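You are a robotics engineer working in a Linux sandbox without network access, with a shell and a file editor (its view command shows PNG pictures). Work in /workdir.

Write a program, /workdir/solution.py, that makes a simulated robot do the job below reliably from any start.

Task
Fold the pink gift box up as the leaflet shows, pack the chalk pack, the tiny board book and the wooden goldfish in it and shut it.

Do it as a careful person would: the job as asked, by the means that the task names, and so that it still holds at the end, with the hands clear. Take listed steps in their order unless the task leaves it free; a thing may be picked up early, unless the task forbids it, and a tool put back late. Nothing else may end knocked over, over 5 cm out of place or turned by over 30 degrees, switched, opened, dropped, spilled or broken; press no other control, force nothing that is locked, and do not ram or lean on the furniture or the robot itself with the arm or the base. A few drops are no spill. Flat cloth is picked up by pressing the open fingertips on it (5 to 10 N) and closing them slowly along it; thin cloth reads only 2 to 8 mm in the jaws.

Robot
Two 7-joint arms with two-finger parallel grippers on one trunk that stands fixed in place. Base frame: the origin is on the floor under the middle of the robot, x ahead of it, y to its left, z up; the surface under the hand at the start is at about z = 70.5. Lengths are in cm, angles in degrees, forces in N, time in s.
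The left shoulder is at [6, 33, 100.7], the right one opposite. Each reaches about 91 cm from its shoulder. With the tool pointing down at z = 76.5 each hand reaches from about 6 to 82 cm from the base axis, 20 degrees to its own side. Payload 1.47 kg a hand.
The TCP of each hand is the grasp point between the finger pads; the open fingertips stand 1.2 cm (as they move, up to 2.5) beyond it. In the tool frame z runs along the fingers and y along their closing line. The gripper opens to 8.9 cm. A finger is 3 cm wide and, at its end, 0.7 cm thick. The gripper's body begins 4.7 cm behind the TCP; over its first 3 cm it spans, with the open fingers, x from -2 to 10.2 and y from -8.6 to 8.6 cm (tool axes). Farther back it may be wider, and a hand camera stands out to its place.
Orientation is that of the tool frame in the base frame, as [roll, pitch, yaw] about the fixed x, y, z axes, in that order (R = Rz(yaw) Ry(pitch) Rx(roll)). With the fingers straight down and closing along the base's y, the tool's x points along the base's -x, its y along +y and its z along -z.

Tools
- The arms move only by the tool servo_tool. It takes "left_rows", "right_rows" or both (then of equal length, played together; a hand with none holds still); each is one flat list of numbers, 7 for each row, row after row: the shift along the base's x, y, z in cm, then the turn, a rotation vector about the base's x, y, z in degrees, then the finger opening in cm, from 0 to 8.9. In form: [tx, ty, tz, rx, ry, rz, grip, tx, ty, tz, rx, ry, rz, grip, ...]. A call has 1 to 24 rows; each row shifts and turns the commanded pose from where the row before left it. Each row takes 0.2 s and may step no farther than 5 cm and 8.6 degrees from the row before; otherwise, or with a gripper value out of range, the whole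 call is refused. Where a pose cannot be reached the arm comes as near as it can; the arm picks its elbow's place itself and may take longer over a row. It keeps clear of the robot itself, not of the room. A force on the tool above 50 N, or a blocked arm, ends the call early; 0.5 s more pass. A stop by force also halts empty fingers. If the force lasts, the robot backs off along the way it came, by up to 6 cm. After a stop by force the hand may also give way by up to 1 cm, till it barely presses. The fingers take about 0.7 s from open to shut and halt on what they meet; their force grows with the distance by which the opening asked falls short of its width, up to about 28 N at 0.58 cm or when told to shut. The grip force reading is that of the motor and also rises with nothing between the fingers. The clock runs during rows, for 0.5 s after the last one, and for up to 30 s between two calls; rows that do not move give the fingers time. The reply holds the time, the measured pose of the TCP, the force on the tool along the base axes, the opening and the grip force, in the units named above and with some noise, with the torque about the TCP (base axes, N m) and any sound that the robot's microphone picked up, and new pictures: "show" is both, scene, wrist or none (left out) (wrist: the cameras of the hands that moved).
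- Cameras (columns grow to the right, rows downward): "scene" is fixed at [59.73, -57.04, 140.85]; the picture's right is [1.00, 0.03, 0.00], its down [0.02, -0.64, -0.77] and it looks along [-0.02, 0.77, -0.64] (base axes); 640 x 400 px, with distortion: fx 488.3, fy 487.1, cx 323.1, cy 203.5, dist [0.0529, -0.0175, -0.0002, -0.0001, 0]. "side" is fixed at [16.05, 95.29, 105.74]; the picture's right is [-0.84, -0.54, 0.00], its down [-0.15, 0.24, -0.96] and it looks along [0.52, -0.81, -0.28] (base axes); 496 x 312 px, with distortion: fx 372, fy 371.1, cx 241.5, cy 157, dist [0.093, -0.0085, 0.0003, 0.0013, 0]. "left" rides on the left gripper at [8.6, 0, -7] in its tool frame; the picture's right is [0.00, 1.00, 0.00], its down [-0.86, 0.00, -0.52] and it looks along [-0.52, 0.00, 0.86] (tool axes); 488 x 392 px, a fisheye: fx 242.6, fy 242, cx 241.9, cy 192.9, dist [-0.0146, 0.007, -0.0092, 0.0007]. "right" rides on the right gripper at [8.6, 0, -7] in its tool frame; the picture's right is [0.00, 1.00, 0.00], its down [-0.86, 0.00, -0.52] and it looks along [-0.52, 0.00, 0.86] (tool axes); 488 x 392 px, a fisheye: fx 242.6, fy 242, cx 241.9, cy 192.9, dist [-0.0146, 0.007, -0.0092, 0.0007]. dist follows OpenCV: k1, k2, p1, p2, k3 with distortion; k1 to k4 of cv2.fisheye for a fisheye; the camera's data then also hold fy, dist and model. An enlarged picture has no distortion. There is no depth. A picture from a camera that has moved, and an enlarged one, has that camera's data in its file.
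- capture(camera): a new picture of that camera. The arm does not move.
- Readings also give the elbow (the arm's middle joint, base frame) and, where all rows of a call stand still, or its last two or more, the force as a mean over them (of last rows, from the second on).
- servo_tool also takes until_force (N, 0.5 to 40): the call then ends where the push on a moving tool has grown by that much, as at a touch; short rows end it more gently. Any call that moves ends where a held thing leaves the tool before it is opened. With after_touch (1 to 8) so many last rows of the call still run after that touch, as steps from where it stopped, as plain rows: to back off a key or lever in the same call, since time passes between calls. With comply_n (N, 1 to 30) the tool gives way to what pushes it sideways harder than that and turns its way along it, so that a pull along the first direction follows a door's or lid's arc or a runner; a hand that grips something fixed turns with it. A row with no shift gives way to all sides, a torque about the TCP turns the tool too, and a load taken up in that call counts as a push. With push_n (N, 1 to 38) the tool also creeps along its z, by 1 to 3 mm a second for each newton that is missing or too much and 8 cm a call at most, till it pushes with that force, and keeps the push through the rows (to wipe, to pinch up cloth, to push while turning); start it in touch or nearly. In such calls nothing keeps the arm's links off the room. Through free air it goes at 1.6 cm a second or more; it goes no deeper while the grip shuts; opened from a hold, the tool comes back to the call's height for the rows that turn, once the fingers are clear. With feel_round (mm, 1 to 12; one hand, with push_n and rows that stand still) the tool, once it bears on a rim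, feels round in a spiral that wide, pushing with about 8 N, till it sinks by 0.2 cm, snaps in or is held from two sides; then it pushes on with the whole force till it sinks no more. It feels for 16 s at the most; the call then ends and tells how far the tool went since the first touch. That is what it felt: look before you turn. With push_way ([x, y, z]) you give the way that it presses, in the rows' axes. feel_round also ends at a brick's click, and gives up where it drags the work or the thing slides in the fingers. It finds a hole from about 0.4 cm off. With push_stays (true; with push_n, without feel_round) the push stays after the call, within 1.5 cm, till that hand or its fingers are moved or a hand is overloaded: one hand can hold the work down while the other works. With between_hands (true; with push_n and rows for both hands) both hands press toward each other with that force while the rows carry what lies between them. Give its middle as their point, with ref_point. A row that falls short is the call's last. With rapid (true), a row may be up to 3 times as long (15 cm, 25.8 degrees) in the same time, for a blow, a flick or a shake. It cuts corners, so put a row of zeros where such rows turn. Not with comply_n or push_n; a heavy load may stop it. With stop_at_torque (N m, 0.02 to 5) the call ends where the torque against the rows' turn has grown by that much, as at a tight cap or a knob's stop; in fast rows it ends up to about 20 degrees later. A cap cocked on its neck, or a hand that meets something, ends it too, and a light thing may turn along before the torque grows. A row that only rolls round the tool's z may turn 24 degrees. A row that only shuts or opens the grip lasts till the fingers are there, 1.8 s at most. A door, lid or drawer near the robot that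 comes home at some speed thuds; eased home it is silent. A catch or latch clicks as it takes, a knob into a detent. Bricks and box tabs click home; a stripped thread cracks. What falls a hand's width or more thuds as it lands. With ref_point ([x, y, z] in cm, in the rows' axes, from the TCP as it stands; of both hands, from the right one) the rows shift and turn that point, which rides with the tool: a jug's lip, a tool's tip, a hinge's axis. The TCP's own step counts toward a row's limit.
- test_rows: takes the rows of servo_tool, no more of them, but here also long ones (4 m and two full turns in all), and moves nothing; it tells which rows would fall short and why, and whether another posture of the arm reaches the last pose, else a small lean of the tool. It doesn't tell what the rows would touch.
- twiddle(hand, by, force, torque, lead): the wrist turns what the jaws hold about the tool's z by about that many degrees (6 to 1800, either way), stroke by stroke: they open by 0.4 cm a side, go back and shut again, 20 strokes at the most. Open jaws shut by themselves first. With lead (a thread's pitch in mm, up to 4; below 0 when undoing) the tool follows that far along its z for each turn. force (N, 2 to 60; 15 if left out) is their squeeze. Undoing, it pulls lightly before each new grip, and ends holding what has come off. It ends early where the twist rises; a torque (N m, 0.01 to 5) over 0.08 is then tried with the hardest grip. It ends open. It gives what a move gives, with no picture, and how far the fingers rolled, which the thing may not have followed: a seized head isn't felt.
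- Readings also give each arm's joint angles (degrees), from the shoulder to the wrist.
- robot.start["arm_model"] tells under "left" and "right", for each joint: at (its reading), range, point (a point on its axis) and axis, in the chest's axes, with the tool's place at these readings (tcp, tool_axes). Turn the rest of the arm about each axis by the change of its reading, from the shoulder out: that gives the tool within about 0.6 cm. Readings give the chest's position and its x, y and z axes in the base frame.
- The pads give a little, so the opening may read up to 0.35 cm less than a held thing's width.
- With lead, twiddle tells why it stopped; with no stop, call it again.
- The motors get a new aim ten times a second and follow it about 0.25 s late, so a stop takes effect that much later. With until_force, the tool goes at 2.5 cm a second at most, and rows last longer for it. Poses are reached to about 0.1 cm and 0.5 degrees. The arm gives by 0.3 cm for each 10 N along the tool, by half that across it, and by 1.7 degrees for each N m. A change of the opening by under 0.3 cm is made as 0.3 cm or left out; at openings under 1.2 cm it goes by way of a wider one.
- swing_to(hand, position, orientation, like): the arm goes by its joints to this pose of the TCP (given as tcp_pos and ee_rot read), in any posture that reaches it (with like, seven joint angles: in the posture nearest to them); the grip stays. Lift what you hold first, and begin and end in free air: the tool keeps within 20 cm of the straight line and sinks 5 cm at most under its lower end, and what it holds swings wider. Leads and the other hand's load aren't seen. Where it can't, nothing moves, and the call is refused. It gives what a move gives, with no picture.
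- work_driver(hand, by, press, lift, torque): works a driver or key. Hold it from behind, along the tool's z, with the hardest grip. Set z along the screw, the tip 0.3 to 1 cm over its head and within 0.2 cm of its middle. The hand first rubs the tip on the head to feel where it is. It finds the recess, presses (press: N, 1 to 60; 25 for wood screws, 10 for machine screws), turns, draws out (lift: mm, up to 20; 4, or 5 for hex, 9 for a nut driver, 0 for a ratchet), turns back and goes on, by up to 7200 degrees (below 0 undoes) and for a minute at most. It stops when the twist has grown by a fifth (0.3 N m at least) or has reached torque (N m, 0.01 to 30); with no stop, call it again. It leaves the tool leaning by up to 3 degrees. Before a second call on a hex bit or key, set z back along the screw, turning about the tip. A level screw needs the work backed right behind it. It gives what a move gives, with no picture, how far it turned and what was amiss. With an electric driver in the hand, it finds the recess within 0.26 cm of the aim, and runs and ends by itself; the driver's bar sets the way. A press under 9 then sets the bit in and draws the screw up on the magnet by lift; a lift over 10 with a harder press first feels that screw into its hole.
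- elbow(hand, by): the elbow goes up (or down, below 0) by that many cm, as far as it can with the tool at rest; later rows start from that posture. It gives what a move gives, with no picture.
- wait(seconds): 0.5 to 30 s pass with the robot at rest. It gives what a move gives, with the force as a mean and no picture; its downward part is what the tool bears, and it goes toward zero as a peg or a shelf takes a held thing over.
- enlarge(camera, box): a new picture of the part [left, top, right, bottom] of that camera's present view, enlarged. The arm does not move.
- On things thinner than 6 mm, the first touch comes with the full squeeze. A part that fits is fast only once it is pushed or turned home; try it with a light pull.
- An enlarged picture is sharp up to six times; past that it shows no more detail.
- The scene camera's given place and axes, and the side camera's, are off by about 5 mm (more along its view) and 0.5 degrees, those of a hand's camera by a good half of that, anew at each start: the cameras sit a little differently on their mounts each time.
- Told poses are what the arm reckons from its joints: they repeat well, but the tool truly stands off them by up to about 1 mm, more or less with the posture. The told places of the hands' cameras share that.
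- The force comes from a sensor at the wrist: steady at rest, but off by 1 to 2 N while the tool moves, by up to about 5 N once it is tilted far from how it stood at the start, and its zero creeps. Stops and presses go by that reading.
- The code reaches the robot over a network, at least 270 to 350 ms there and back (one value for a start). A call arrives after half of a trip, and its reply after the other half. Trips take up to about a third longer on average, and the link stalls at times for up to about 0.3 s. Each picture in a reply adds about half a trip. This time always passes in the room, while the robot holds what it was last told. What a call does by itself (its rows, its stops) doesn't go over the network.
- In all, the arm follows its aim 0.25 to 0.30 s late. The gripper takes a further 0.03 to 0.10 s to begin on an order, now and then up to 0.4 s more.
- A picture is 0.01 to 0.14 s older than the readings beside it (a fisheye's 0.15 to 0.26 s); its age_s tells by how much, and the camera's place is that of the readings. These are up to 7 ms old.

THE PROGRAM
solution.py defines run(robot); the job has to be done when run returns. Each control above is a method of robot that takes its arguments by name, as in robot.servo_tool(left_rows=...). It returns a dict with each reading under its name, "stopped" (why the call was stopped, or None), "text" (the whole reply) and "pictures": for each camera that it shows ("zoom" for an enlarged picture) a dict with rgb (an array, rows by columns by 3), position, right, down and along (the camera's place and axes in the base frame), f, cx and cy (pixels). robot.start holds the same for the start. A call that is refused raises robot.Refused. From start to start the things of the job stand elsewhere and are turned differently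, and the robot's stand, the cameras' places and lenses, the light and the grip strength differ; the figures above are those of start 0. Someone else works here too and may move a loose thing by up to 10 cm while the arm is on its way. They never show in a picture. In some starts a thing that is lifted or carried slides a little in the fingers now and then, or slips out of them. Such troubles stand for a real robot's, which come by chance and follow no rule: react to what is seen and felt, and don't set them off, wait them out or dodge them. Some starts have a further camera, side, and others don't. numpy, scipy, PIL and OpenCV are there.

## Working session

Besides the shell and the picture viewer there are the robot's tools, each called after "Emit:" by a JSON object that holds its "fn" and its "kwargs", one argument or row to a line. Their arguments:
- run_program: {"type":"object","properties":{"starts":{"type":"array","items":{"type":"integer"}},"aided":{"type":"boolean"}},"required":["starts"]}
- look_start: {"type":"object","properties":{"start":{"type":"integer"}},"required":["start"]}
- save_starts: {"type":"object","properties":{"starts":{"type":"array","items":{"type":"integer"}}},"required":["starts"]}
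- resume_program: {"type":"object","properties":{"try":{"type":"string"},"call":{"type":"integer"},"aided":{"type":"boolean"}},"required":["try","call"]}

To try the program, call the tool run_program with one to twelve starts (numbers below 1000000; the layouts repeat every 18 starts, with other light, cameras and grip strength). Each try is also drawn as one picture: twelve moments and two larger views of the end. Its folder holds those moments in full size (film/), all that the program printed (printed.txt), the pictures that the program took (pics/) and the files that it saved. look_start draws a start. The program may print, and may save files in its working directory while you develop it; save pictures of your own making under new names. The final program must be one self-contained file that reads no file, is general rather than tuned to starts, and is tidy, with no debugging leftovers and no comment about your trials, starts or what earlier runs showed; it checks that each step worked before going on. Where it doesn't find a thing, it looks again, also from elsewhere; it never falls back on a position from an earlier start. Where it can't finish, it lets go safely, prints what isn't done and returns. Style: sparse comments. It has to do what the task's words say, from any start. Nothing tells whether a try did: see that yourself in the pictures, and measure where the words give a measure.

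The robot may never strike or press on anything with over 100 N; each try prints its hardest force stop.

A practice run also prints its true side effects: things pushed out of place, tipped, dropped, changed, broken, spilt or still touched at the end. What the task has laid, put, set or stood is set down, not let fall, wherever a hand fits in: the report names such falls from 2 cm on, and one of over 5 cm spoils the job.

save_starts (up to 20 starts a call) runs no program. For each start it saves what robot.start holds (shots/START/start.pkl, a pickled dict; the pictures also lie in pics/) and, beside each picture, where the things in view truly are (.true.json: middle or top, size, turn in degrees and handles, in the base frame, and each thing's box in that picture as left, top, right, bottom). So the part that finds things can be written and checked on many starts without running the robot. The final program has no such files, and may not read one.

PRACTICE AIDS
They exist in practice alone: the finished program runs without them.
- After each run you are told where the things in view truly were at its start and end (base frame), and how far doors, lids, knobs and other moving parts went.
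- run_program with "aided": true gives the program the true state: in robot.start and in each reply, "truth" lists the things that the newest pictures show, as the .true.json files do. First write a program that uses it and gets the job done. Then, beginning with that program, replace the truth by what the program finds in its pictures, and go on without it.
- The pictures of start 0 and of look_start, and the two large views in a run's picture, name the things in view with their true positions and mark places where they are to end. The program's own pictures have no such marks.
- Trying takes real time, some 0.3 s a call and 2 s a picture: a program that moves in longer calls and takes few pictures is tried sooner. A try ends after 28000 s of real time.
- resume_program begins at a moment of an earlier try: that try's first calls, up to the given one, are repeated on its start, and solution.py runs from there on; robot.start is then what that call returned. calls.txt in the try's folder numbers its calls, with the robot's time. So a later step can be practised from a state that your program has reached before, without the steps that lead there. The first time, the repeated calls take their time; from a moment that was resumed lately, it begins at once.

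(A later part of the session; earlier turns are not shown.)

```bash
cd /workdir; cat src/b_tfit.py src/c_ways.py
```

```text
# ---------------------------------------------------------------- fitting the box to pictures

def _creased(name):
    """For each stretch of a panel's rim, whether another panel joins it there."""
    middles = (RIMS[name] + FOLLOWING[name])[:, :2] / 2
    others = [np.float32(panel[3]) for other, panel in PANELS.items() if name == panel[0] or other == PANELS[name][0]]
    return np.array([any(cv2.pointPolygonTest(o, tuple(m), True) > -0.02 for o in others) for m in middles])


def _mark(u0, u1, v0, v1, shade):
    return _rim([(u0, v0), (u1, v0), (u1, v1), (u0, v1)], 3.0), shade


MARKS = {("floor", True): [_mark(1.75 * a, 3.95 * a, 7.95 * b, 8.3 * b, 0) for a in (1, -1) for b in (1, -1)],
         ("lid", False): [_mark(18.2, 19.8, -7.8, 7.8, 0), _mark(11.2, 21.5, 3.85, 5.5, 0),
                          _mark(12.6, 14.4, -4.2, 0.5, 110), _mark(15.4, 17.2, -5.3, 1.6, 110)]}
FOLLOWING = {name: np.roll(rim, -1, 0) for name, rim in RIMS.items()}
CREASED = {name: _creased(name) for name in PANELS}
OUTWARD = {name: np.cross(FOLLOWING[name] - rim, Z) * cv2.contourArea(np.float32(rim[:, :2]), True) for name, rim in RIMS.items()}
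SOFT = 0.3
HAND_PARTS = [((-1.8, 1.8), (1.5, 5.4), (2.7, -5)), ((-6, 4), (5.4, 5.2), (-4.5, -16)),
              ((3, 10.8), (2.4, 2.4), (-6, -13)), ((-5, 5), (5, 6), (-15, -34))]


class Silhouette:
    """How pink each pixel of a view is, to be compared with the box drawn as that camera would see it."""
    FINE = 3

    def __init__(self, view):
        self.view, self.open = view, view.open.copy()
        p, R, grip = view.other_hand
        for xs, ys, zs in HAND_PARTS:
            corners = np.array([(x, side * (y + grip / 2), z) for x in xs for y, z in zip(ys, zs) for side in (1, -1)])
            cv2.fillConvexPoly(self.open, cv2.convexHull(view.project(p + corners @ R.T).round().astype(np.int32)), 0)
        pink = pinkness(view.rgb)
        bright = view.rgb.sum(-1) > 45
        level = np.percentile(pink[(pink > 0.12) & bright & (self.open > 0)].tolist() + [0.3], 35)
        smooth, near = cv2.blur(pink, (3, 3)), np.ones((7, 7))
        ground = np.minimum(cv2.erode(smooth, near), level - 0.3)
        self.pink = np.clip((pink - ground) / (level - ground), 0, 1) * (cv2.dilate(smooth * bright, near) > level - 0.12)
        self.window = None

    def frame(self, box, blur):
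        pixels, pad = self.view.project(box.point(box.outline())), 12 + 2 * blur ** 2
        low = np.clip(pixels.min(0) - pad, 0, np.array(self.pink.shape[::-1]) - 20).astype(int)
        high = np.maximum(pixels.max(0) + pad, low + 20).astype(int)
        self.window, self.blur = (slice(low[1], high[1]), slice(low[0], high[0])), blur

    def draw(self, box):
        eye, slabs = box.local(self.view.position), []
        for name, (R, t) in panel_frames(box.angles).items():
            rim, seen_from = RIMS[name], (eye - t) @ R
            half, facing = Z * CARD / 2 * np.sign(seen_from[2]), np.sum((seen_from - rim) * OUTWARD[name], 1) > 0
            sides = np.stack([rim + half, rim - half, FOLLOWING[name] - half, FOLLOWING[name] + half], 1)
            shapes = [(rim[None] + half, 255), (sides[facing & CREASED[name]], 255), (sides[facing & ~CREASED[name]], 90)]
            shapes += [(mark[None] + half, shade) for mark, shade in MARKS.get((name, half[2] > 0), ())]
            middle = t + R @ rim.mean(0)
            slabs.append((np.linalg.norm(middle - eye) + 100 * (middle[2] < 0.7), [(t + points @ R.T, shade) for points, shade in shapes]))
        shapes = [shape for _, shapes in sorted(slabs, key=lambda slab: -slab[0]) for shape in shapes if len(shape[0])]
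        pixels = self.view.project(box.point(np.concatenate([points.reshape(-1, 3) for points, _ in shapes])))
        pixels = (((pixels - (self.window[1].start, self.window[0].start) + 0.5) * self.FINE - 0.5) * 16).round().astype(np.int32)
        canvas = np.zeros(np.multiply(self.pink[self.window].shape, self.FINE), np.uint8)
        for (points, shade), part in zip(shapes, np.split(pixels, np.cumsum([points.size // 3 for points, _ in shapes]))):
            cv2.fillPoly(canvas, part.reshape(len(points), -1, 2), shade, shift=4)
        return cv2.resize(canvas, None, fx=1 / self.FINE, fy=1 / self.FINE, interpolation=cv2.INTER_AREA).astype(np.float32) / 255

    def misfit(self, box):
        drawn = np.maximum(0, 1.25 * cv2.GaussianBlur(self.draw(box), (0, 0), 1.15) - 0.25)
        error = (drawn - self.pink[self.window]) * self.open[self.window]
        step = max(1, int(self.blur))
        return cv2.GaussianBlur(error, (0, 0), self.blur)[::step, ::step].ravel() * step

    def mismatch(self, box):
        """The share of the drawn box that isn't pink in the picture."""
        drawn = self.draw(box) * self.open[self.window]
        return np.sum(drawn * (self.pink[self.window] < 0.3)) / max(drawn.sum(), 1) + (drawn.sum() < 1000)


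def cost_of(error, surprise):
    return np.sum(np.hypot(error, SOFT) - SOFT) * 2 * SOFT + np.sum(surprise ** 2)


def least_misfit(misfit, x, belief, spread, nudge, rounds):
    """Gauss-Newton from x, given a belief that holds to within `spread`; large errors count for less."""
    error = misfit(x)
    for _ in range(rounds):
        J = np.array([(misfit(x + step) - misfit(x - step)) / (2 * step.sum()) for step in np.diag(nudge)])
        weighted = J * (SOFT / np.hypot(error, SOFT))
        step = -np.linalg.solve(weighted @ J.T + np.diag(spread ** -2.0), weighted @ error + (x - belief) / spread ** 2)
        tried = [(x + f * step, misfit(x + f * step)) for f in (0.5, 1, 2)] + [(x, error)]
        before, (x, error) = x, min(tried, key=lambda pair: cost_of(pair[1], (pair[0] - belief) / spread))
        if np.abs((x - before) / nudge).max() < 0.25:
            break
    return x


def misfits(silhouettes, box):
    return np.concatenate([silhouette.misfit(box) for silhouette in silhouettes])


def calibrate(box, silhouettes, mounts):
    """Finds the place of the flat blank together with the true mounts of the hands' cameras."""
    def misfit(x):
        mounts[1][:], mounts[-1][:] = x[3:9], x[9:]
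        return misfits(silhouettes, Box(*x[:3]))

    x = belief = np.r_[box.place, np.zeros(12)]
    for blur in (3, 1.2):
        for silhouette in silhouettes:
            silhouette.frame(box, blur)
        nudge = blur * np.r_[0.1, 0.1, 0.35, ([0.1] * 3 + [0.17] * 3) * 2]
        x = least_misfit(misfit, x, belief, np.r_[3, 3, 5, [0.3] * 12], nudge, 3)
    misfit(x)
    box.place = x[:3]
    return max(silhouette.mismatch(box) for silhouette in silhouettes)


def fit_box(box, silhouettes, loose):
    """The box as the pictures show it; `loose` gives the angles that may be off, and by how much."""
    names = list(loose)

    def box_of(x):
        return Box(*x[:3], box.angles | dict(zip(names, x[3:])))

    def misfit(x):
        return misfits(silhouettes, box_of(x))

    belief = x = np.r_[box.place, [box.angles[name] for name in names]]
    spread, nudge = np.r_[2, 2, 5, list(loose.values())], np.r_[0.12, 0.12, 0.5, [1.5] * len(names)]
    for blur in (5, 2.2, 1):
        for silhouette in silhouettes:
            silhouette.frame(box_of(x), blur)
        for i in 3 + np.flatnonzero(spread[3:] > 10) if blur > 1 else ():
            options = [np.where(np.arange(len(x)) == i, angle, x) for angle in np.arange(0, 121, 2 * blur)] + [x]
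            x = min(options, key=lambda option: cost_of(misfit(option), (option - belief) / spread))
        x = least_misfit(misfit, x, belief, spread, nudge * blur, 4)
    return box_of(x)


def search_box(box, silhouettes):
    """The best of a coarse grid of places round the last one."""
    for silhouette in silhouettes:
        silhouette.frame(box, 8)
    shifts = [(x, y, yaw) for x in span(-12, 12, 3) for y in span(-12, 12, 3) for yaw in (-24, 0, 24)]
    return best_of([Box(*(box.place + shift), box.angles) for shift in shifts], silhouettes)


def best_of(boxes, silhouettes):
    return min(boxes, key=lambda box: cost_of(misfits(silhouettes, box), 0))


# ---------------------------------------------------------------- ways of the fingertips (box frame, left side)

HIGH = 26.0
BESIDE, ABOVE, LOW = vec(-99, 19, 12), vec(-99, -99, HIGH), vec(-99, -99, 12)
FINGERTIPS = np.array([(x * a, y * b, z) for a in (1, -1) for b in (1, -1) for x, y, z in (
    (1.2, 0.65, 0), (1.48, 0.65, -0.12), (1.6, 0.65, -0.4), (0.7, 1.3, -1.0))])


def between(keys, steps=6):
    return [key for a, b in zip(keys, keys[1:]) for key in np.linspace(a, b, steps, endpoint=False)] + [keys[-1]]


def porch(pose, by, side):
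    """The way in to a pose: from at least so far out and up as `side` says, then along the fingers."""
    near = backed(pose, by)
    return [shifted(near, np.maximum(0, side - tips_of(near))), near]


def poke(point, normal, R):
    """Shut fingers that touch a face at this point."""
    return tips_at(point - normal * np.max(FINGERTIPS @ R.T @ normal), R, 0.0)


def pad_behind(edge, along, normal, R, grip, depth, outward):
    """The outer pad behind a panel's edge, with the fingertip `depth` past that edge."""
    if R[:, 2] @ normal < 0:
        return tips_at(edge + depth * R[:, 2], R, grip, outward)
    return tips_at(edge - depth * along - 1.3 * abs(R[:, 0] @ normal) * normal, R, grip, outward)


def look_pose(around, height=33.0, away=21.0, lean=18.0):
    R = tool(around, lean, around)
    return away * heading(around) + height * Z - R @ vec(8.6, 0, -7), R, 8.9


USUAL = (120, 105, 90, 75, 135, 60, 150)
DRAG = tips_at(vec(1, 2, CARD), tool(90), 8.4)
HOLD_MIDDLE = poke(vec(2.8, 1.0, CARD), -Z, tool(0, 40, 90))
HOLD_FLOOR = poke(vec(0.7, 6.0, CARD), -Z, tool(228, 40, 90))
HOLD_SIDE = poke(vec(0.3, 13.8, CARD), -Z, tool(0, 40, 90))
CLAMP = tips_at(vec(-5.4, 4.2, 3.2), tool(90, 30, 90), 0.0)
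SEAT = poke(vec(-1, 8.5, 6.2), -Z, tool(90, 15, 180))
BACKING = poke(vec(5.54, 0, 4.3), -U, tool(-30, 60, 55))
LID_PRESS = tips_at(vec(-3.6, 0, 6.1), tool(90), 0.0)


def front_way(a):
    edge, axes = outside_at("front", {"front": a}, -11.15, 3.5)
    R = rot(-np.interp(a, [0, 45, 90], [30, 15, 0]) * V) @ rot(-np.interp(a, [45, 100], [0, 15]) * U) @ tool(90)
    grip = np.interp(a, [60, 110], [5.5, 3.0])
    return pad_behind(edge, -axes[:, 0], axes[:, 2], R, grip, np.interp(a, [0, 45], [2.0, 1.3]), -U)


WING_EDGE, WING_OUTWARD = vec(20.2, 10.2, 0), vec(0.948, 0.317, 0)


def prise_way(lid, past):
    """Shut fingers flat against the wing's edge, `past` beyond it."""
    point, _ = outside_at("left wing", {"lid": lid}, *(WING_EDGE - past * WING_OUTWARD)[:2])
    return poke(point, -WING_OUTWARD, tool(108.5))


def back_lift_way(a, lid):
    """The outer pad under the flap's left edge; it turns to stay flat on that edge."""
    edge, _ = outside_at("flap", {"back": a, "lid": lid}, np.interp(a, [0, 62], [23.5, 24.5]), 7.2)
    R = rot(-34 * U) @ tool(-np.degrees(np.arctan2(sind(34) * sind(a + lid), cosd(a + lid))))
    return tips_at(edge + min(2.6, (edge[2] - 0.55) / cosd(34)) * R[:, 2], R, 4.0, U + V)


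def back_way(a, lid, u, lean=0.0):
    """Shut fingers behind the lid with their tips at u; short of upright their side meets the flap's edge."""
    edge, axes = outside_at("lid", {"back": a, "lid": lid}, 26.75, -2)
    R = rot(lean * V) @ tool(0, max(0, 20 - 2 * lean), 90)
    if a + lid + lean < 90:
        return tips_at(edge + R @ vec(1.6, 0, 27.15 - u), R, 0.0)
    return poke(edge - (26.75 - u) * axes[:, 0], axes[:, 2], R)


def ear_way(wall, wall_angle, b):
    """Shut fingers low on the ear, where their push hardly tilts its wall."""
    ear, front = "left " + wall + " ear", wall == "front"
    point, axes = outside_at(ear, {wall: wall_angle, ear: b}, -7.4 if front else 7.1, 12.1)
    toward = np.interp(b, [90, 150], [110, 95]) if front else np.interp(b, [0, 70, 150], [62, 118, 128])
    return poke(point, axes[:, 2], tool(20, 48, toward))


def lid_grip(back, lid, out=0):
    """The pads on the lid from above; they lie across its crease with the flap."""
    point, axes = outside_at("lid", {"back": back, "lid": lid}, 20.4, 3.3)
    R = rot(-(back + lid - 90) * V) @ tool(90, out, 90)
    return tips_at(point + CARD / 2 * axes[:, 2], R, CARD)


def side_tool(out, forward):
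    return rot(-out * U) @ rot(-forward * V) @ tool(0)


def side_angles(a, b):
    top = np.interp(b, [0, 26, 48, 115, 162, 180], [0, 14, 27, 97, 97, 82])
    return {"left outer": a, "left top": top, "left inner": b - top}


def side_way(a, b, depth):
    """The outer pad behind the inner wall, with the outer wall raised by a and the inner one by b more."""
    edge, axes = outside_at("left inner", side_angles(a, b), -1.5, 20.82)
    R = side_tool(38, np.interp(a, [40, 85], [0, 15]))
    return pad_behind(edge, axes[:, 1], axes[:, 2], R, 5.0, depth, V)


SIDE_KEYS = [(7, 8, 2.0), (20, 14, 2.2), (40, 20, 2.6), (90, 25, 3.0), (90, 67, 2.55), (90, 110, 2.1)]


def side_fork_way(a, b):
    """The inner finger rolls the inner wall over while the outer one backs the outer wall."""
    reach = np.interp(b, [90, 150, 180], [2.8, 4.2, 3.55])
    point, axes = outside_at("left inner", side_angles(a, b), -1.5, 15.31 + reach)
    out = np.interp(a + b, [140, 180, 225], [36, 25, 0])
    R = side_tool(out, np.interp(out, [10, 36], [24, 15]))
    point = point - 1.3 * abs(R[:, 0] @ axes[:, 2]) * axes[:, 2]
    outer = np.interp(b, [50, 90, 120, 180], [10.4, 9.4, 9.15, 8.97]) + 8 * cosd(a)
    return tips_at(point, R, min(4.5, (outer - point[1]) / cosd(out)), -V)


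def stow_pose(u, v, height, lean, grip):
    return tips_at(vec(u, v, height), tool(180, lean, 180), grip)


PEEK = stow_pose(-2, 0, 15, 15, 8.9)


def wing_way(back, lid, b):
    point, axes = outside_at("left wing", {"back": back, "lid": lid, "left wing": b}, 17.3, 11.4)
    toward = np.interp(b, [0, 70, 160], [70, 110, 135])
    return poke(point, axes[:, 2], tool(toward + 180, 68, toward))


def flap_grip(back, lid, f):
    """From the side, so that bending the flap only rolls the wrist."""
    point, axes = outside_at("flap", {"back": back, "lid": lid, "flap": f}, 25.5, 4.5)
    R = rot(-(back + lid + f - 90) * V) @ tool(90, 82, 90)
    return tips_at(point + CARD / 2 * axes[:, 2], R, CARD)


FLAP_KEYS = [(2.6, 20.5), (2.4, 19.3), (1.3, 17.8), (0.5, 16.4), (0.2, 15.4), (-0.1, 14.6)]
WEDGE_KEYS = [(16, 108, 2.5, 4.2, 15), (18, 109, 2.7, 4.2, 15), (30, 110, 4.2, 4.1, 8), (45, 111, 5.5, 4.0, 0),
              (56, 111, 5.5, 4.0, 0), (62, 111, 5.5, 3.9, 0), (67, 110, 5.5, 3.6, 0)]
LID_KEYS = [(67, 15, 5.8, 5.5), (69, 12, 7.0, 5.5), (76, 5, 7.5, 5.2), (83, 0, 7.5, 4.5)]


def flap_way(u, z):
    """The front finger presses the flap down; the back one waits behind the lid."""
    return tips_at(vec(u, 1.15, z), tool(90, np.interp(z, [14.6, 19.3], [15, 28]), 90), 7.0, -U)


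def wedge_way(lid, flap, on_lid, on_flap, out):
    """One fingertip on the lid and one on the flap, each so far from the crease between them."""
    angles = {"back": 90, "lid": lid, "flap": flap}
    a, b = outside_at("lid", angles, 21.55 - on_lid, 1)[0], outside_at("flap", angles, 21.55 + on_flap, 1)[0]
    tilt = rot(-np.degrees(np.arctan2(a[2] - b[2], a[0] - b[0])) * V)
    return tips_at(a + tilt @ Z * 1.25 * sind(out), tilt @ tool(90, out, 90), np.linalg.norm(a - b), U)


def lid_way(lid, lean, grip, on_lid):
    point, _ = outside_at("lid", {"back": 90, "lid": lid}, 21.55 - on_lid, 1)
    return tips_at(point, rot(-lean * V) @ tool(90), grip, U)


# ---------------------------------------------------------------- where the box has to lie for each step

class Needs:
    """Poses of the working hand and of the other one, and spots (u, v) that must be on the table or past its edge."""

    def __init__(self, work, other, on_table=((-5.4, 4.2), (-5.4, -4.2)), off_table=()):
        self.work, self.other = work, other
        self.on_table, self.off_table = (np.array([(*p, 0) for p in spots]).reshape(-1, 3) for spots in (on_table, off_table))
        self.clamped = any(pose is CLAMP for pose in other)

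    def ways(self, s):
        return [(hand, way) for hand, way in ((s, self.work), (-s, self.other)) if way]

    def lack_of_room(self, s, places, room, margin):
        body = np.array([(0, 1, 2.4), (0, -1, 2.4), (0, 8.6, -6), (0, -8.6, -6), (10.4, 0, -8), (0, 0, -20)])
        points = [pose[0] + (body + np.outer([1, -1, 0, 0, 0, 0], V) * pose[2] / 2) @ pose[1].T
                  for pose in (Box(0, 0, 0).world(way, hand) for hand, way in self.ways(s)) for pose in pose]
        lack = np.maximum(0, 1.8 + margin - room.clearance(placed(np.concatenate(points) - TABLE * Z, places)).min(1))
        on, off = (placed(spots * (1, s, 1), places)[..., 0] - room.edge for spots in (self.on_table, self.off_table))
        return lack + np.maximum(0, 0.3 + 0.7 * margin - on).sum(1) + np.maximum(0, off + 0.9 + 0.9 * margin).sum(1)

    def lack_of_reach(self, s, places, arms, margin):
        return sum(arms[hand].shortfall([pose for place in places for pose in Box(*place).world(way, hand)], 0.7 + 1.8 * margin)
                   .reshape(len(places), -1).max(1) for hand, way in self.ways(s))


def placed(points, places):
    """Points of the box frame in the base frame, for each of several places of the box."""
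    turns = Rotation.from_euler("z", places[:, 2:], degrees=True).as_matrix()
    return points @ turns.mT + np.c_[places[:, :2], np.full(len(places), TABLE)][:, None]


def entered(way, by, side):
    return porch(way[0], by, side) + way


CLAMPING = entered([CLAMP], 9, BESIDE)
FOR_FRONT = Needs(entered([shifted(front_way(0), -2 * U)] + [front_way(a) for a in (45, 90, 148)], 2, LOW),
                  entered([HOLD_MIDDLE], 6, BESIDE), on_table=[(-2, 0)], off_table=[(-10, 1.9), (-10, 5.1)])
FOR_BACK = Needs(entered([prise_way(0, -2.5)], 0, LOW) + entered([shifted(back_lift_way(0, 12), 2.5 * V), back_lift_way(63, 35)], 0, LOW)
                 + entered([shifted(back_way(28, 18, 23.5), 3 * U), back_way(98, 33, 24)], 0, LOW + 6 * Z)
                 + entered([back_way(68, 17, 12, 24), back_way(148, 12, 11.6, 5)], 0, ABOVE),
                 [pose for hold in (HOLD_MIDDLE, HOLD_FLOOR, HOLD_SIDE) for pose in entered([hold], 6, BESIDE)],
                 on_table=[(-1, 0), (-2, -7), (-2, -14.2)])
FOR_EARS = Needs([pose for wall in ("back", "front") for pose in entered([ear_way(wall, 85, b) for b in (-20, 30, 90, 158)], 7, BESIDE)],
                 CLAMPING)
FOR_SIDE = Needs(entered([shifted(side_way(*SIDE_KEYS[0]), V)] + [side_way(*key) for key in SIDE_KEYS[2:]], 5, BESIDE)
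                 + [side_fork_way(25, 57), side_fork_way(90, 120), side_fork_way(90, 180), SEAT], CLAMPING)
FOR_SQUARING = Needs(entered([lid_grip(75, 18), lid_grip(98, -20)], 9, ABOVE), CLAMPING)
FOR_PACKING = Needs([stow_pose(0.7, v, z, lean, 5) for v, lean in ((-3.2, 10), (3.2, 10), (0, 20)) for z in (1.2, 9)] + [PEEK], [])
FOR_WING = Needs(entered([wing_way(90, 0, b) for b in (-25, 70, 165)], 7, BESIDE), entered([lid_grip(90, 0, 35)], 9, ABOVE))
FOR_SHUTTING = Needs(entered([flap_grip(90, 0, 0), flap_grip(90, 0, 92)], 9, BESIDE)
                     + entered([flap_way(*FLAP_KEYS[0]), flap_way(*FLAP_KEYS[-1]), wedge_way(*WEDGE_KEYS[3]), LID_PRESS], 4.5, ABOVE),
                     entered([shifted(BACKING, 2 * U)], 6, BESIDE), on_table=[(-6, 9), (-6, -9)])
```

```bash
cd /workdir; cat src/d_ops.py
```

```text
# ---------------------------------------------------------------- looking, holding and shifting the box

DOWN = [0, 0, -1]


class Bench:
    def __init__(self, robot):
        self.bot = Robot(robot)
        self.mounts = {s: np.zeros(6) for s in HAND}
        self.box = self.room = None
        self.before, self.seated, self.tolerated = {}, set(), {}
        self.holder, self.held_at, self.pressing = None, None, False

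    def go(self, s, way, **options):
        return self.bot.move(s, self.box.world(way, s), **options)

    def glide(self, s, pose, **options):
        self.bot.glide(s, self.box.world([pose], s)[0], **options)

    def planned(self, s):
        p, R, grip = self.bot.aim(s)
        M = np.eye(3) if s > 0 else FLIP
        return M @ self.box.local(p), M @ self.box.axes.T @ R @ M, grip

    def reaches(self, s, way, box=None, margin=0.7):
        return not self.bot.arms[s].shortfall((box or self.box).world(way, s), margin).any()

    def enter(self, s, pose, by, side):
        """Brings the hand from free air to `by` short of the pose."""
        far, near = porch(pose, by, side)
        self.glide(s, far)
        self.go(s, [near])

    def leave(self, s, by, side):
        far, near = porch(self.planned(s), by, side)
        self.go(s, [near], step=2.0)
        self.go(s, [far], step=3.5)

    def lift(self, s, by):
        self.bot.move(s, [shifted(self.bot.aim(s), by * Z)], step=0.5)

    # looking

    def views(self, *hands):
        self.bot.settle(*hands, show="wrist")
        return [View(self.bot.reading["pictures"][HAND[s]], self.mounts[s], self.bot.measured(-s)) for s in hands]

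    def outlook(self, s, choices, height=33.0, away=21.0, box=None):
        """The first of these sides from which the hand can look at the box with ease."""
        poses = [(box or self.box).world([look_pose(around, height, away + more)], s)[0] for more in (0, 8) for around in choices]
        wound = np.abs([self.bot.arms[s].twist(p, R) for p, R, _ in poses]) - 135
        return poses[np.argmin(self.bot.arms[s].shortfall(poses, 2.0) + np.maximum(0, wound) / 10)]

    def stand_back(self, s, box=None):
        self.bot.glide(s, self.outlook(s, USUAL, away=31.0, box=box))

    def survey(self):
        """Finds the blank and what lies round it, and calibrates the hands' cameras on the blank."""
        for x, y in ((54, 38), (46, 48), (62, 28), (54, 38)):
            for s in HAND:
                self.bot.glide(s, (vec(x, y if s > 0 else y - 48, TABLE + 37), tool(70 * s), 8.9), together=True)
            wide = self.views(1, -1)
            place = find_blank(wide)
            if place is None:
                continue
            self.box, views = Box(*place), wide[:]
            for choices, height, away in (((65, 80, 50, 95), 23.0, 23.0), (USUAL, 33.0, 21.0)):
                for s in HAND:
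                    self.bot.straighten(s)
                for s in HAND:
                    self.bot.glide(s, self.outlook(s, choices, height, away), together=True)
                views += self.views(1, -1)
            if calibrate(self.box, [Silhouette(view) for view in views], self.mounts) < 0.04:
                self.room = Room(wide, self.box.place)
                return wide
            for mount in self.mounts.values():
                mount[:] = 0
        raise Failed("the flat box isn't to be seen")

    def expect(self, angles):
        """What a step is to change; the next look starts from these angles and searches them anew."""
        self.before = {name: self.box.angles[name] for name in angles} | self.before
        self.box.angles.update(angles)

    def update(self, views):
        """Fits the box to new pictures; returns whether they show it."""
        silhouettes, angles = [Silhouette(view) for view in views], self.box.angles
        springy = ["lid", "flap"] + ["back"] * (len(self.seated) < 2) + ["front"] * (len(self.seated) < 2 and self.held_at is not CLAMP)
        springy += [HAND[s] + " " + part for s in HAND if s not in self.seated for part in ("outer", "top", "inner")]
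        loose = {name: 4 for name in springy if angles[name]} | dict.fromkeys(self.before, 25)
        box = fit_box(self.box, silhouettes, loose)
        if any(abs(box.angles[name] - angles[name]) > 9 for name in self.before):
            box = best_of([box, fit_box(Box(*self.box.place, angles | self.before), silhouettes, loose)], silhouettes)
        if max(silhouette.mismatch(box) for silhouette in silhouettes) > 0.05:
            box = fit_box(search_box(self.box, silhouettes), silhouettes, dict.fromkeys(loose, 25))
            if max(silhouette.mismatch(box) for silhouette in silhouettes) > 0.08:
                return False
        self.box, self.before = box, {}
        return True

    def look(self):
        free = sorted((s for s in HAND if s != self.holder), key=lambda s: not self.bot.queue[s])
        for choices, height in ((USUAL, 33.0), ((75, 60, 90, 45), 38.0), ((150, 165, 110, 200), 38.0)):
            for s in free:
                pose = self.outlook(s, choices, height)
                if np.linalg.norm(pose[0] - self.bot.aim(s)[0]) > 2.5:
                    self.bot.glide(s, pose)
            if self.update(self.views(*free)):
                for s in free:
                    self.bot.straighten(s)
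                return
        raise Failed("the box isn't to be seen")

    # holding

    def holds(self, s, pose):
        if self.holder == s and self.held_at is pose:
            return True
        self.let_go()
        return False

    def now_holding(self, s, pose):
        self.holder, self.held_at = s, pose
        self.look()
        if np.linalg.norm((self.planned(s)[0] - pose[0])[:2]) > 2.0:
            raise Failed("the box isn't where it was")

    def hold_down(self, s, pose, force, side=BESIDE):
        if self.holds(s, pose):
            return
        self.enter(s, shifted(pose, 2 * Z), 2.5, side)
        if self.go(s, [shifted(pose, 2 * Z), shifted(pose, 0.3 * Z)], step=1.0, until_force=8):
            raise Failed("the fingers meet something above the card")
        self.bot.stay(s, 10, push_n=force, push_way=DOWN, push_stays=True)
        slack = self.bot.force(s) * (1, 1, 0) / 35
        if np.linalg.norm(slack) > 0.05:
            self.bot.move(s, [shifted(self.bot.aim(s), slack)], rest=3, push_n=force, push_way=DOWN, push_stays=True)
        self.now_holding(s, pose)

    def pinch(self, s, pose, opening, side):
        """Takes a panel by its faces."""
        self.enter(s, opened(pose, opening), 7, side)
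        if self.go(s, [opened(pose, opening)], step=1.5, until_force=8):
            raise Failed("the fingers meet something on their way in")
        self.bot.grip(s, 1.4, step=0.6)
        self.bot.grip(s, 0.0)
        self.bot.stay(s, 1)
        if not 0.1 < self.bot.pose(s)[2] < 0.7:
            raise Failed("the card isn't between the fingers")

    def clamp(self, s):
        """Holds the box by its front wall."""
        if not self.holds(s, CLAMP):
            lean = np.clip(90 - self.box.angles["front"], -10, 20)
            self.pinch(s, CLAMP, 3.5 + 0.15 * abs(lean), BESIDE)
            self.box.angles["front"] = 90
            self.now_holding(s, CLAMP)

    def press(self):
        if not self.pressing:
            self.bot.stay(self.holder, 7, push_n=9, push_way=DOWN, push_stays=True)
        self.pressing = True

    def ease(self):
        """Takes the downward push off without letting go."""
        if self.pressing:
            self.lift(self.holder, 0.03 * max(0, self.bot.force(self.holder)[2]) + 0.05)
            self.bot.settle(self.holder)
        self.pressing = False

    def let_go(self):
        s, pinching = self.holder, self.held_at is CLAMP or self.held_at is not None and self.held_at[2] == CARD
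        if s is None:
            return
        self.ease()
        side = LOW if self.held_at is DRAG else BESIDE
        self.holder = self.held_at = None
        if pinching:
            self.bot.grip(s, 4.0)
        else:
            self.lift(s, 1.5)
        self.leave(s, 8 if pinching else 4, side)
        if not pinching:
            self.bot.settle(s)

    def retreat(self):
        """Takes both hands off the box, whatever they were doing."""
        self.bot.carrying = False
        for s in sorted(HAND, key=lambda s: s == self.holder):
            try:
                if s == self.holder:
                    self.let_go()
                elif tips_of(self.bot.pose(s))[2] < TABLE + HIGH - 1:
                    width = self.bot.pose(s)[2]
                    if self.bot.aim(s)[2] < width - 0.1:
                        self.bot.grip(s, min(8.9, width + 2.5))
                    self.leave(s, 8, ABOVE)
                self.bot.settle(s)
            except Failed:
                self.bot.sent[s] = self.bot.measured(s)

    # shifting

    def plan(self, needs, sides):
        """The working side and the place to which the box has to go first, if any."""
        now, outline = self.box.place, self.box.outline()

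        def lack(s, places, margin):
            return needs.lack_of_room(s, places, self.room, margin) + needs.lack_of_reach(s, places, self.bot.arms, margin)

        here = {s: lack(s, now[None], 0)[0] for s in sides}
        if min(here.values()) <= self.tolerated.get((needs, sides), 0):
            return min(sides, key=here.get), None
        places = np.array([(self.room.edge + x, y, yaw) for x in np.arange(1.5, 15) for y in range(4, 42, 2) for yaw in range(-48, 55, 6)])
        least = min(0.8, self.room.clearance(self.box.point(outline)).min())
        crowded = sum(np.maximum(0, wanted - self.room.clearance(placed(outline, now + (places - now) * f)).min(1))
                      for f, wanted in ((0.25, least), (0.5, least), (0.75, least), (1, 2.0)))
        effort = np.linalg.norm(places[:, :2] - now[:2], axis=1) / 20 + (abs(places[:, 2] - now[2]) + abs(places[:, 2] - 5)) / 80
        best = (np.inf, None, None)
        for s in sides:
            cost = effort + 0.5 * sides.index(s) + 5 * (crowded + needs.lack_of_room(s, places, self.room, 1))
            for batch in np.array_split(np.argsort(cost)[:1600], 20):
                if cost[batch[0]] >= best[0]:
                    break
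                total = cost[batch] + 5 * needs.lack_of_reach(s, places[batch], self.bot.arms, 1)
                if total.min() < best[0]:
                    best = (total.min(), s, places[batch[total.argmin()]])
        _, s, goal = best
        there = lack(s, goal[None], 0)[0]
        self.tolerated[needs, sides] = there + 0.5 * (there > 0)
        return s, goal if there < here[s] - 0.1 else None

    def bring(self, needs, *sides):
        """Shifts the box to where both hands can do a step; returns the side that is to work."""
        for _ in range(4):
            s, goal = self.plan(needs, sides)
            if goal is None:
                return s
            if self.box.angles["front"] < 60:
                self.drag(goal)
            else:
                hands = [self.holder] * (self.held_at is CLAMP) + [-s] * needs.clamped
                able = [h for h in hands if all(self.reaches(h, [CLAMP], box) for box in (self.box, Box(*goal)))]
                self.slide((able + [1])[0], goal)
            self.look()
        raise Failed("the box doesn't go where it is needed")

    def take_along(self, goal, **options):
        """The holding hand takes the box to the goal; the other one keeps out of the way."""
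        s, start = self.holder, self.box.place
        pose = self.planned(s)
        if s * (start[1] - goal[1]) > 2 or abs(goal[2] - start[2]) > 15:
            self.stand_back(-s, Box(*(goal + start) / 2))
        self.bot.move(s, [Box(*(start + (goal - start) * f)).world([pose], s)[0] for f in span(0, 1, 0.25)[1:]], **options)
        self.box.place = goal

    def drag(self, goal):
        if not self.holds(1, DRAG):
            self.stand_back(-1)
            self.hold_down(1, DRAG, 12, LOW)
        way = goal - self.box.place
        beyond = np.r_[way[:2] * (0.05 + 0.6 / max(1.0, np.linalg.norm(way[:2]))), 0.15 * way[2]]
        self.take_along(goal + beyond, step=0.9, turn=3, rest=2, push_n=12, push_way=DOWN)
        self.box.place = goal
        self.let_go()

    def slide(self, s, goal):
        self.clamp(s)
        self.ease()
        self.take_along(goal, step=1.2, turn=3.5)


# ---------------------------------------------------------------- the steps of the job

SLOTS = {"chalk pack": (2.9, 0.0), "wooden goldfish": (-3.2, 0.0), "tiny board book": (-0.3, 0.9)}


class Job(Bench):
    def __init__(self, robot):
        super().__init__(robot)
        self.toys, self.packed = {}, {}

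    def angle(self, *parts, side=None):
        return sum(self.box.angles[HAND[side] + " " + part if side else part] for part in parts)

    def expect_side(self, s, **angles):
        self.expect({HAND[s] + " " + part.replace("_", " "): angle for part, angle in angles.items()})

    def fold_front(self):
        s = self.bring(FOR_FRONT, 1, -1)
        self.hold_down(-s, HOLD_MIDDLE, 22)
        first = max(0, self.angle("front") - 20)
        outside = shifted(front_way(first), -2 * U)
        self.expect({"front": 81})
        self.enter(s, outside, 2, LOW)
        self.go(s, [outside] + [front_way(a) for a in span(first, 148, 6)], step=0.8, rest=2)
        self.bot.wait(4)
        self.go(s, [front_way(a) for a in span(148, 68, 10)], step=1.2)
        self.leave(s, 5, LOW)

    def prise_lid(self, force):
        """Lifts the lid by friction on its wing's edge until its crease keeps a bend."""
        def push(lid):
            return dict(push_n=force, push_way=(self.box.axes @ (-rot(-lid * V) @ WING_OUTWARD * (1, s, 1))).tolist())

        s = self.bring(FOR_BACK, 1, -1)
        self.hold_down(-s, HOLD_MIDDLE, 22)
        beside = prise_way(0, -0.8)
        self.enter(s, shifted(beside, 0.7 * Z), 0, LOW)
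        if not self.go(s, [shifted(beside, -0.8 * Z)], step=0.15, until_force=2.5):
            raise Failed("the fingers don't find the table")
        off = (self.planned(s)[0] - beside[0])[2] * Z - 0.03 * Z
        self.expect({"lid": 13})
        self.go(s, [shifted(prise_way(0, past), off) for past in (-0.8, 0.3)], step=0.2)
        self.bot.stay(s, 6, **push(0))
        self.bot.sent[s] = self.box.world([prise_way(0, 0.3)], s)[0]
        for lid in (0, 17, 34):
            self.go(s, [prise_way(lid + more, 0.3) for more in (8.5, 17)], step=0.3, **push(lid + 8.5))
            if np.linalg.norm(self.bot.force(s)) < 2:
                break
        self.go(s, [shifted(self.planned(s), 3.5 * WING_OUTWARD)], step=0.6)
        self.leave(s, 0, LOW + 4 * Z)

    def lift_back(self):
        s = self.bring(FOR_BACK, 1, -1)
        self.hold_down(-s, HOLD_FLOOR, 22)
        back, lid = self.angle("back"), self.angle("lid")
        way = [back_lift_way(a, lid + min(20, (a - back) * 4 / 3)) for a in span(back, 63, 3)]
        outside = shifted(way[0], 2.5 * V)
        self.expect({"back": 27, "lid": 16})
        self.enter(s, shifted(outside, 1.5 * Z), 0, LOW)
        self.go(s, [outside, way[0]], step=0.5)
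        self.go(s, way, step=1.6, rest=2)
        self.go(s, way[:len(way) // 4:-2], step=2.2)
        self.go(s, [shifted(self.planned(s), 5 * V)])
        self.leave(s, 0, LOW + 9 * Z)

    def push_back(self, top):
        """First by the flap's edge, where the fingers get behind; once the wall stands, low down and far over."""
        s = self.bring(FOR_BACK, 1, -1)
        self.hold_down(-s, HOLD_SIDE, 26)
        back, lid = self.angle("back"), self.angle("lid")
        if back < 60:
            keys = [(back, lid, 23.5, 0), (60, lid + 15, 24.0, 0), (98, lid + 15, 24.0, 0), (112, lid + 6, 16, 6)]
        else:
            keys = [(back, lid, 12, max(15, 115 - back - lid)), (100, lid, 12, 15)]
        way = [back_way(*key) for key in between(keys + [(122, lid, 12, 10), (top, lid - 6, 11.6, 5)], 7)]
        self.expect({"back": 86, "lid": lid})
        self.enter(s, shifted(way[0], 3 * U), 0, LOW + 6 * Z if back < 40 else ABOVE)
        self.go(s, way, step=1.6, rest=2)
        self.bot.wait(10)
        self.go(s, [back_way(*key) for key in between([(top, lid - 6, 11.6, 5), (110, lid, 12, 10), (68, lid, 12, 24)], 5)], step=1.3)
        self.leave(s, 0, ABOVE)

    def steady(self, needs, *sides):
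        s = self.bring(needs, *sides)
        self.clamp(-s)
        self.press()
        return s

    def unfolded_ears(self, s):
        return [wall for wall in ("back", "front") if self.angle(wall + " ear", side=s) < 76]

    def fold_ears(self, s, top):
        self.steady(FOR_EARS, s)
        for wall in self.unfolded_ears(s):
            lean, first = self.angle(wall), self.angle(wall + " ear", side=s) - 20
            self.expect({HAND[s] + " " + wall + " ear": 89, "back": self.angle("back")})
            self.enter(s, ear_way(wall, lean, first), 7, BESIDE)
            self.go(s, [ear_way(wall, lean, first)], step=1.5)
            self.go(s, [ear_way(wall, lean, b) for b in span(first, top, 9)], step=0.8, rest=8)
            self.go(s, [ear_way(wall, lean, b) for b in span(top, 65, 14)], step=1.2)
            self.leave(s, 8, BESIDE)

    def square_lid(self, more):
        """Stands the back wall upright and straightens the lid, so that neither is in the side wall's way."""
        s = self.steady(FOR_SQUARING, 1, -1)
        now = self.angle("back"), self.angle("lid")
        over = 98 + more * (now[0] < 82), -20 - more * (sum(now) > 92)
        self.expect({"back": 84, "lid": -2})
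        self.pinch(s, lid_grip(*now), 7.0, ABOVE)
        self.go(s, [opened(lid_grip(*key), 0.0) for key in between([now, over], 10)], step=0.5, turn=2.5, rest=12)
        self.go(s, [opened(lid_grip(88, -3), 0.0)], step=0.5, turn=2.5, rest=1)
        self.bot.grip(s, 5.0)
        self.leave(s, 9, ABOVE)

    def raise_side(self, s):
        """The holding hand tips the box, so that the other one gets a finger under the side."""
        self.steady(FOR_SIDE, s)
        a, b = self.angle("outer", side=s), self.angle("top", "inner", side=s)
        keys = [key for key in SIDE_KEYS if key[0] > a + 5]
        way = [side_way(*key) for key in between([(a - 8, b, 2.0)] * (a > 12) + keys, 7)]
        self.expect_side(s, outer=50, top=42, inner=12)
        if a <= 12:
            self.ease()
            level, pivot = self.planned(-s), (9.0 if self.angle("outer", side=-s) > 60 else 20.8) * V
            tip = rot(-np.degrees(2.9 / (20.8 + pivot[1])) * U)
            self.go(-s, [(pivot + tip @ (level[0] - pivot), tip @ level[1], 0.0)], step=0.3, turn=1)
        self.enter(s, shifted(way[0], V), 5, BESIDE)
        self.go(s, [shifted(way[0], V), way[0]], step=0.9)
        if a <= 12:
            self.go(-s, [level], step=0.3, turn=1)
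            self.press()
        self.go(s, way, step=0.9)
        self.go(s, [shifted(self.planned(s), vec(0, v, 5)) for v in (3, 14)], step=1.5)
        self.leave(s, 0, BESIDE)

    def lock_side(self, s, force):
        """Rolls the inner wall over the ears, squeezes the double wall and presses its tabs down into their slots."""
        self.steady(FOR_SIDE, s)
        a, b = self.angle("outer", side=s), self.angle("top", "inner", side=s) + 3
        self.expect_side(s, outer=90, top=88, inner=92)
        if a < 80 or b < 160:
            keys = [(a - 25, b), (a, b), (90, b + 15)]
            self.enter(s, side_fork_way(*keys[0]), 5, BESIDE)
            self.go(s, [side_fork_way(*key) for key in between(keys)], step=0.8)
            self.go(s, [side_fork_way(90, x) for x in span(b + 15, 180, 4.5)], step=0.45, rest=1)
            self.bot.grip(s, 0.0)
            self.bot.stay(s, 3)
            self.bot.grip(s, 3.0)
            self.go(s, [backed(self.planned(s), 2), shifted(backed(self.planned(s), 2), 3.5 * Z)], step=1.2)
            self.glide(s, shifted(SEAT, 1.5 * Z))
        else:
            self.enter(s, shifted(SEAT, 1.5 * Z), 3, BESIDE)
        if self.go(s, [shifted(SEAT, 0.2 * Z)], step=0.3, until_force=8) and tips_of(self.planned(s))[2] > 7.3:
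            raise Failed("the wall stands too high")
        self.bot.stay(s, 12, push_n=force, push_way=DOWN)
        height = (self.bot.pose(s)[0] - self.box.world([SEAT], s)[0][0])[2]
        self.lift(s, 2)
        self.leave(s, 4, BESIDE)
        if -0.7 < height < -0.05:
            self.seated.add(s)
            self.box.angles.update({HAND[s] + " top": 90, HAND[s] + " inner": 90, "back": 89})

    def fold_wing(self, s, top):
        self.bring(FOR_WING, s)
        if self.holder != -s or self.held_at is CLAMP:
            self.let_go()
            pose = lid_grip(self.angle("back"), self.angle("lid"), 35)
            self.pinch(-s, pose, 6.0, ABOVE)
            self.now_holding(-s, pose)
        back, lid, first = self.angle("back"), self.angle("lid"), self.angle("wing", side=s) - 25
        self.expect_side(s, wing=91)
        self.enter(s, wing_way(back, lid, first), 7, BESIDE)
        self.go(s, [wing_way(back, lid, first)], step=1.5)
        self.go(s, [wing_way(back, lid, b) for b in span(first, top, 9)], step=0.8, rest=12)
        self.go(s, [wing_way(back, lid, b) for b in span(top, 65, 14)], step=1.2)
        self.leave(s, 8, BESIDE)

    def back_up(self):
        """One hand stands behind the back wall; returns the other."""
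        s = self.bring(FOR_SHUTTING, -1, 1)
        if not self.holds(-s, BACKING):
            self.look()
            self.enter(-s, shifted(BACKING, 2 * U), 6, BESIDE)
            self.go(-s, [shifted(BACKING, 2 * U), shifted(BACKING, 0.5 * U)], step=1.5)
            self.go(-s, [BACKING], step=0.3)
            self.now_holding(-s, BACKING)
        return s

    def bend_flap(self, top):
        s = self.back_up()
        back, lid, now = self.angle("back"), self.angle("lid"), self.angle("flap")
        self.expect({"flap": 47, "lid": lid})
        self.pinch(s, flap_grip(back, lid, now), 6.0, BESIDE)
        self.go(s, [opened(flap_grip(back, lid, f), 0.0) for f in span(now, top, 5)], turn=5.5, rest=10)
        self.go(s, [opened(flap_grip(back, lid, f), 0.0) for f in span(top, top - 44, 7)])
        self.bot.grip(s, 2.0)
        self.leave(s, 9, BESIDE)

    def tuck(self, more):
        """Brings the lid down with its flap held in, until the flap is inside the front wall."""
        s = self.back_up()
        lid, flap = self.angle("lid"), self.angle("flap")
        keys = [(key[0], key[1] + more, *key[2:]) for key in WEDGE_KEYS if key[0] > lid + 8 or key[0] > 60]
        if lid < 14:
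            way = [flap_way(*key) for key in FLAP_KEYS]
        else:
            way = [wedge_way(*key) for key in between([(lid - 5, max(flap - 10, 48), 4.5, 4.0, 8), keys[0]], 8)]
        self.expect({"flap": 97, "lid": 82})
        self.enter(s, way[0], 4.5, ABOVE)
        self.go(s, way[:1], step=1.5)
        self.go(s, way, step=0.4)
        self.go(s, [wedge_way(*key) for key in between(keys, 5)], step=0.45, turn=3.5)
        self.go(s, [lid_way(*key) for key in between(LID_KEYS, 5)], step=0.45, turn=3.5, rest=2)
        self.lift(s, 1.5)
        self.leave(s, 0, ABOVE)

    def press_lid(self):
        s = self.back_up()
        self.expect({"flap": 88, "lid": 91})
        self.enter(s, shifted(LID_PRESS, 4 * Z), 0, ABOVE)
        self.go(s, [shifted(LID_PRESS, -0.3 * Z)], step=0.3, until_force=9)
        self.bot.stay(s, 10, push_n=10, push_way=DOWN)
        self.lift(s, 2)
        self.leave(s, 0, ABOVE)
```

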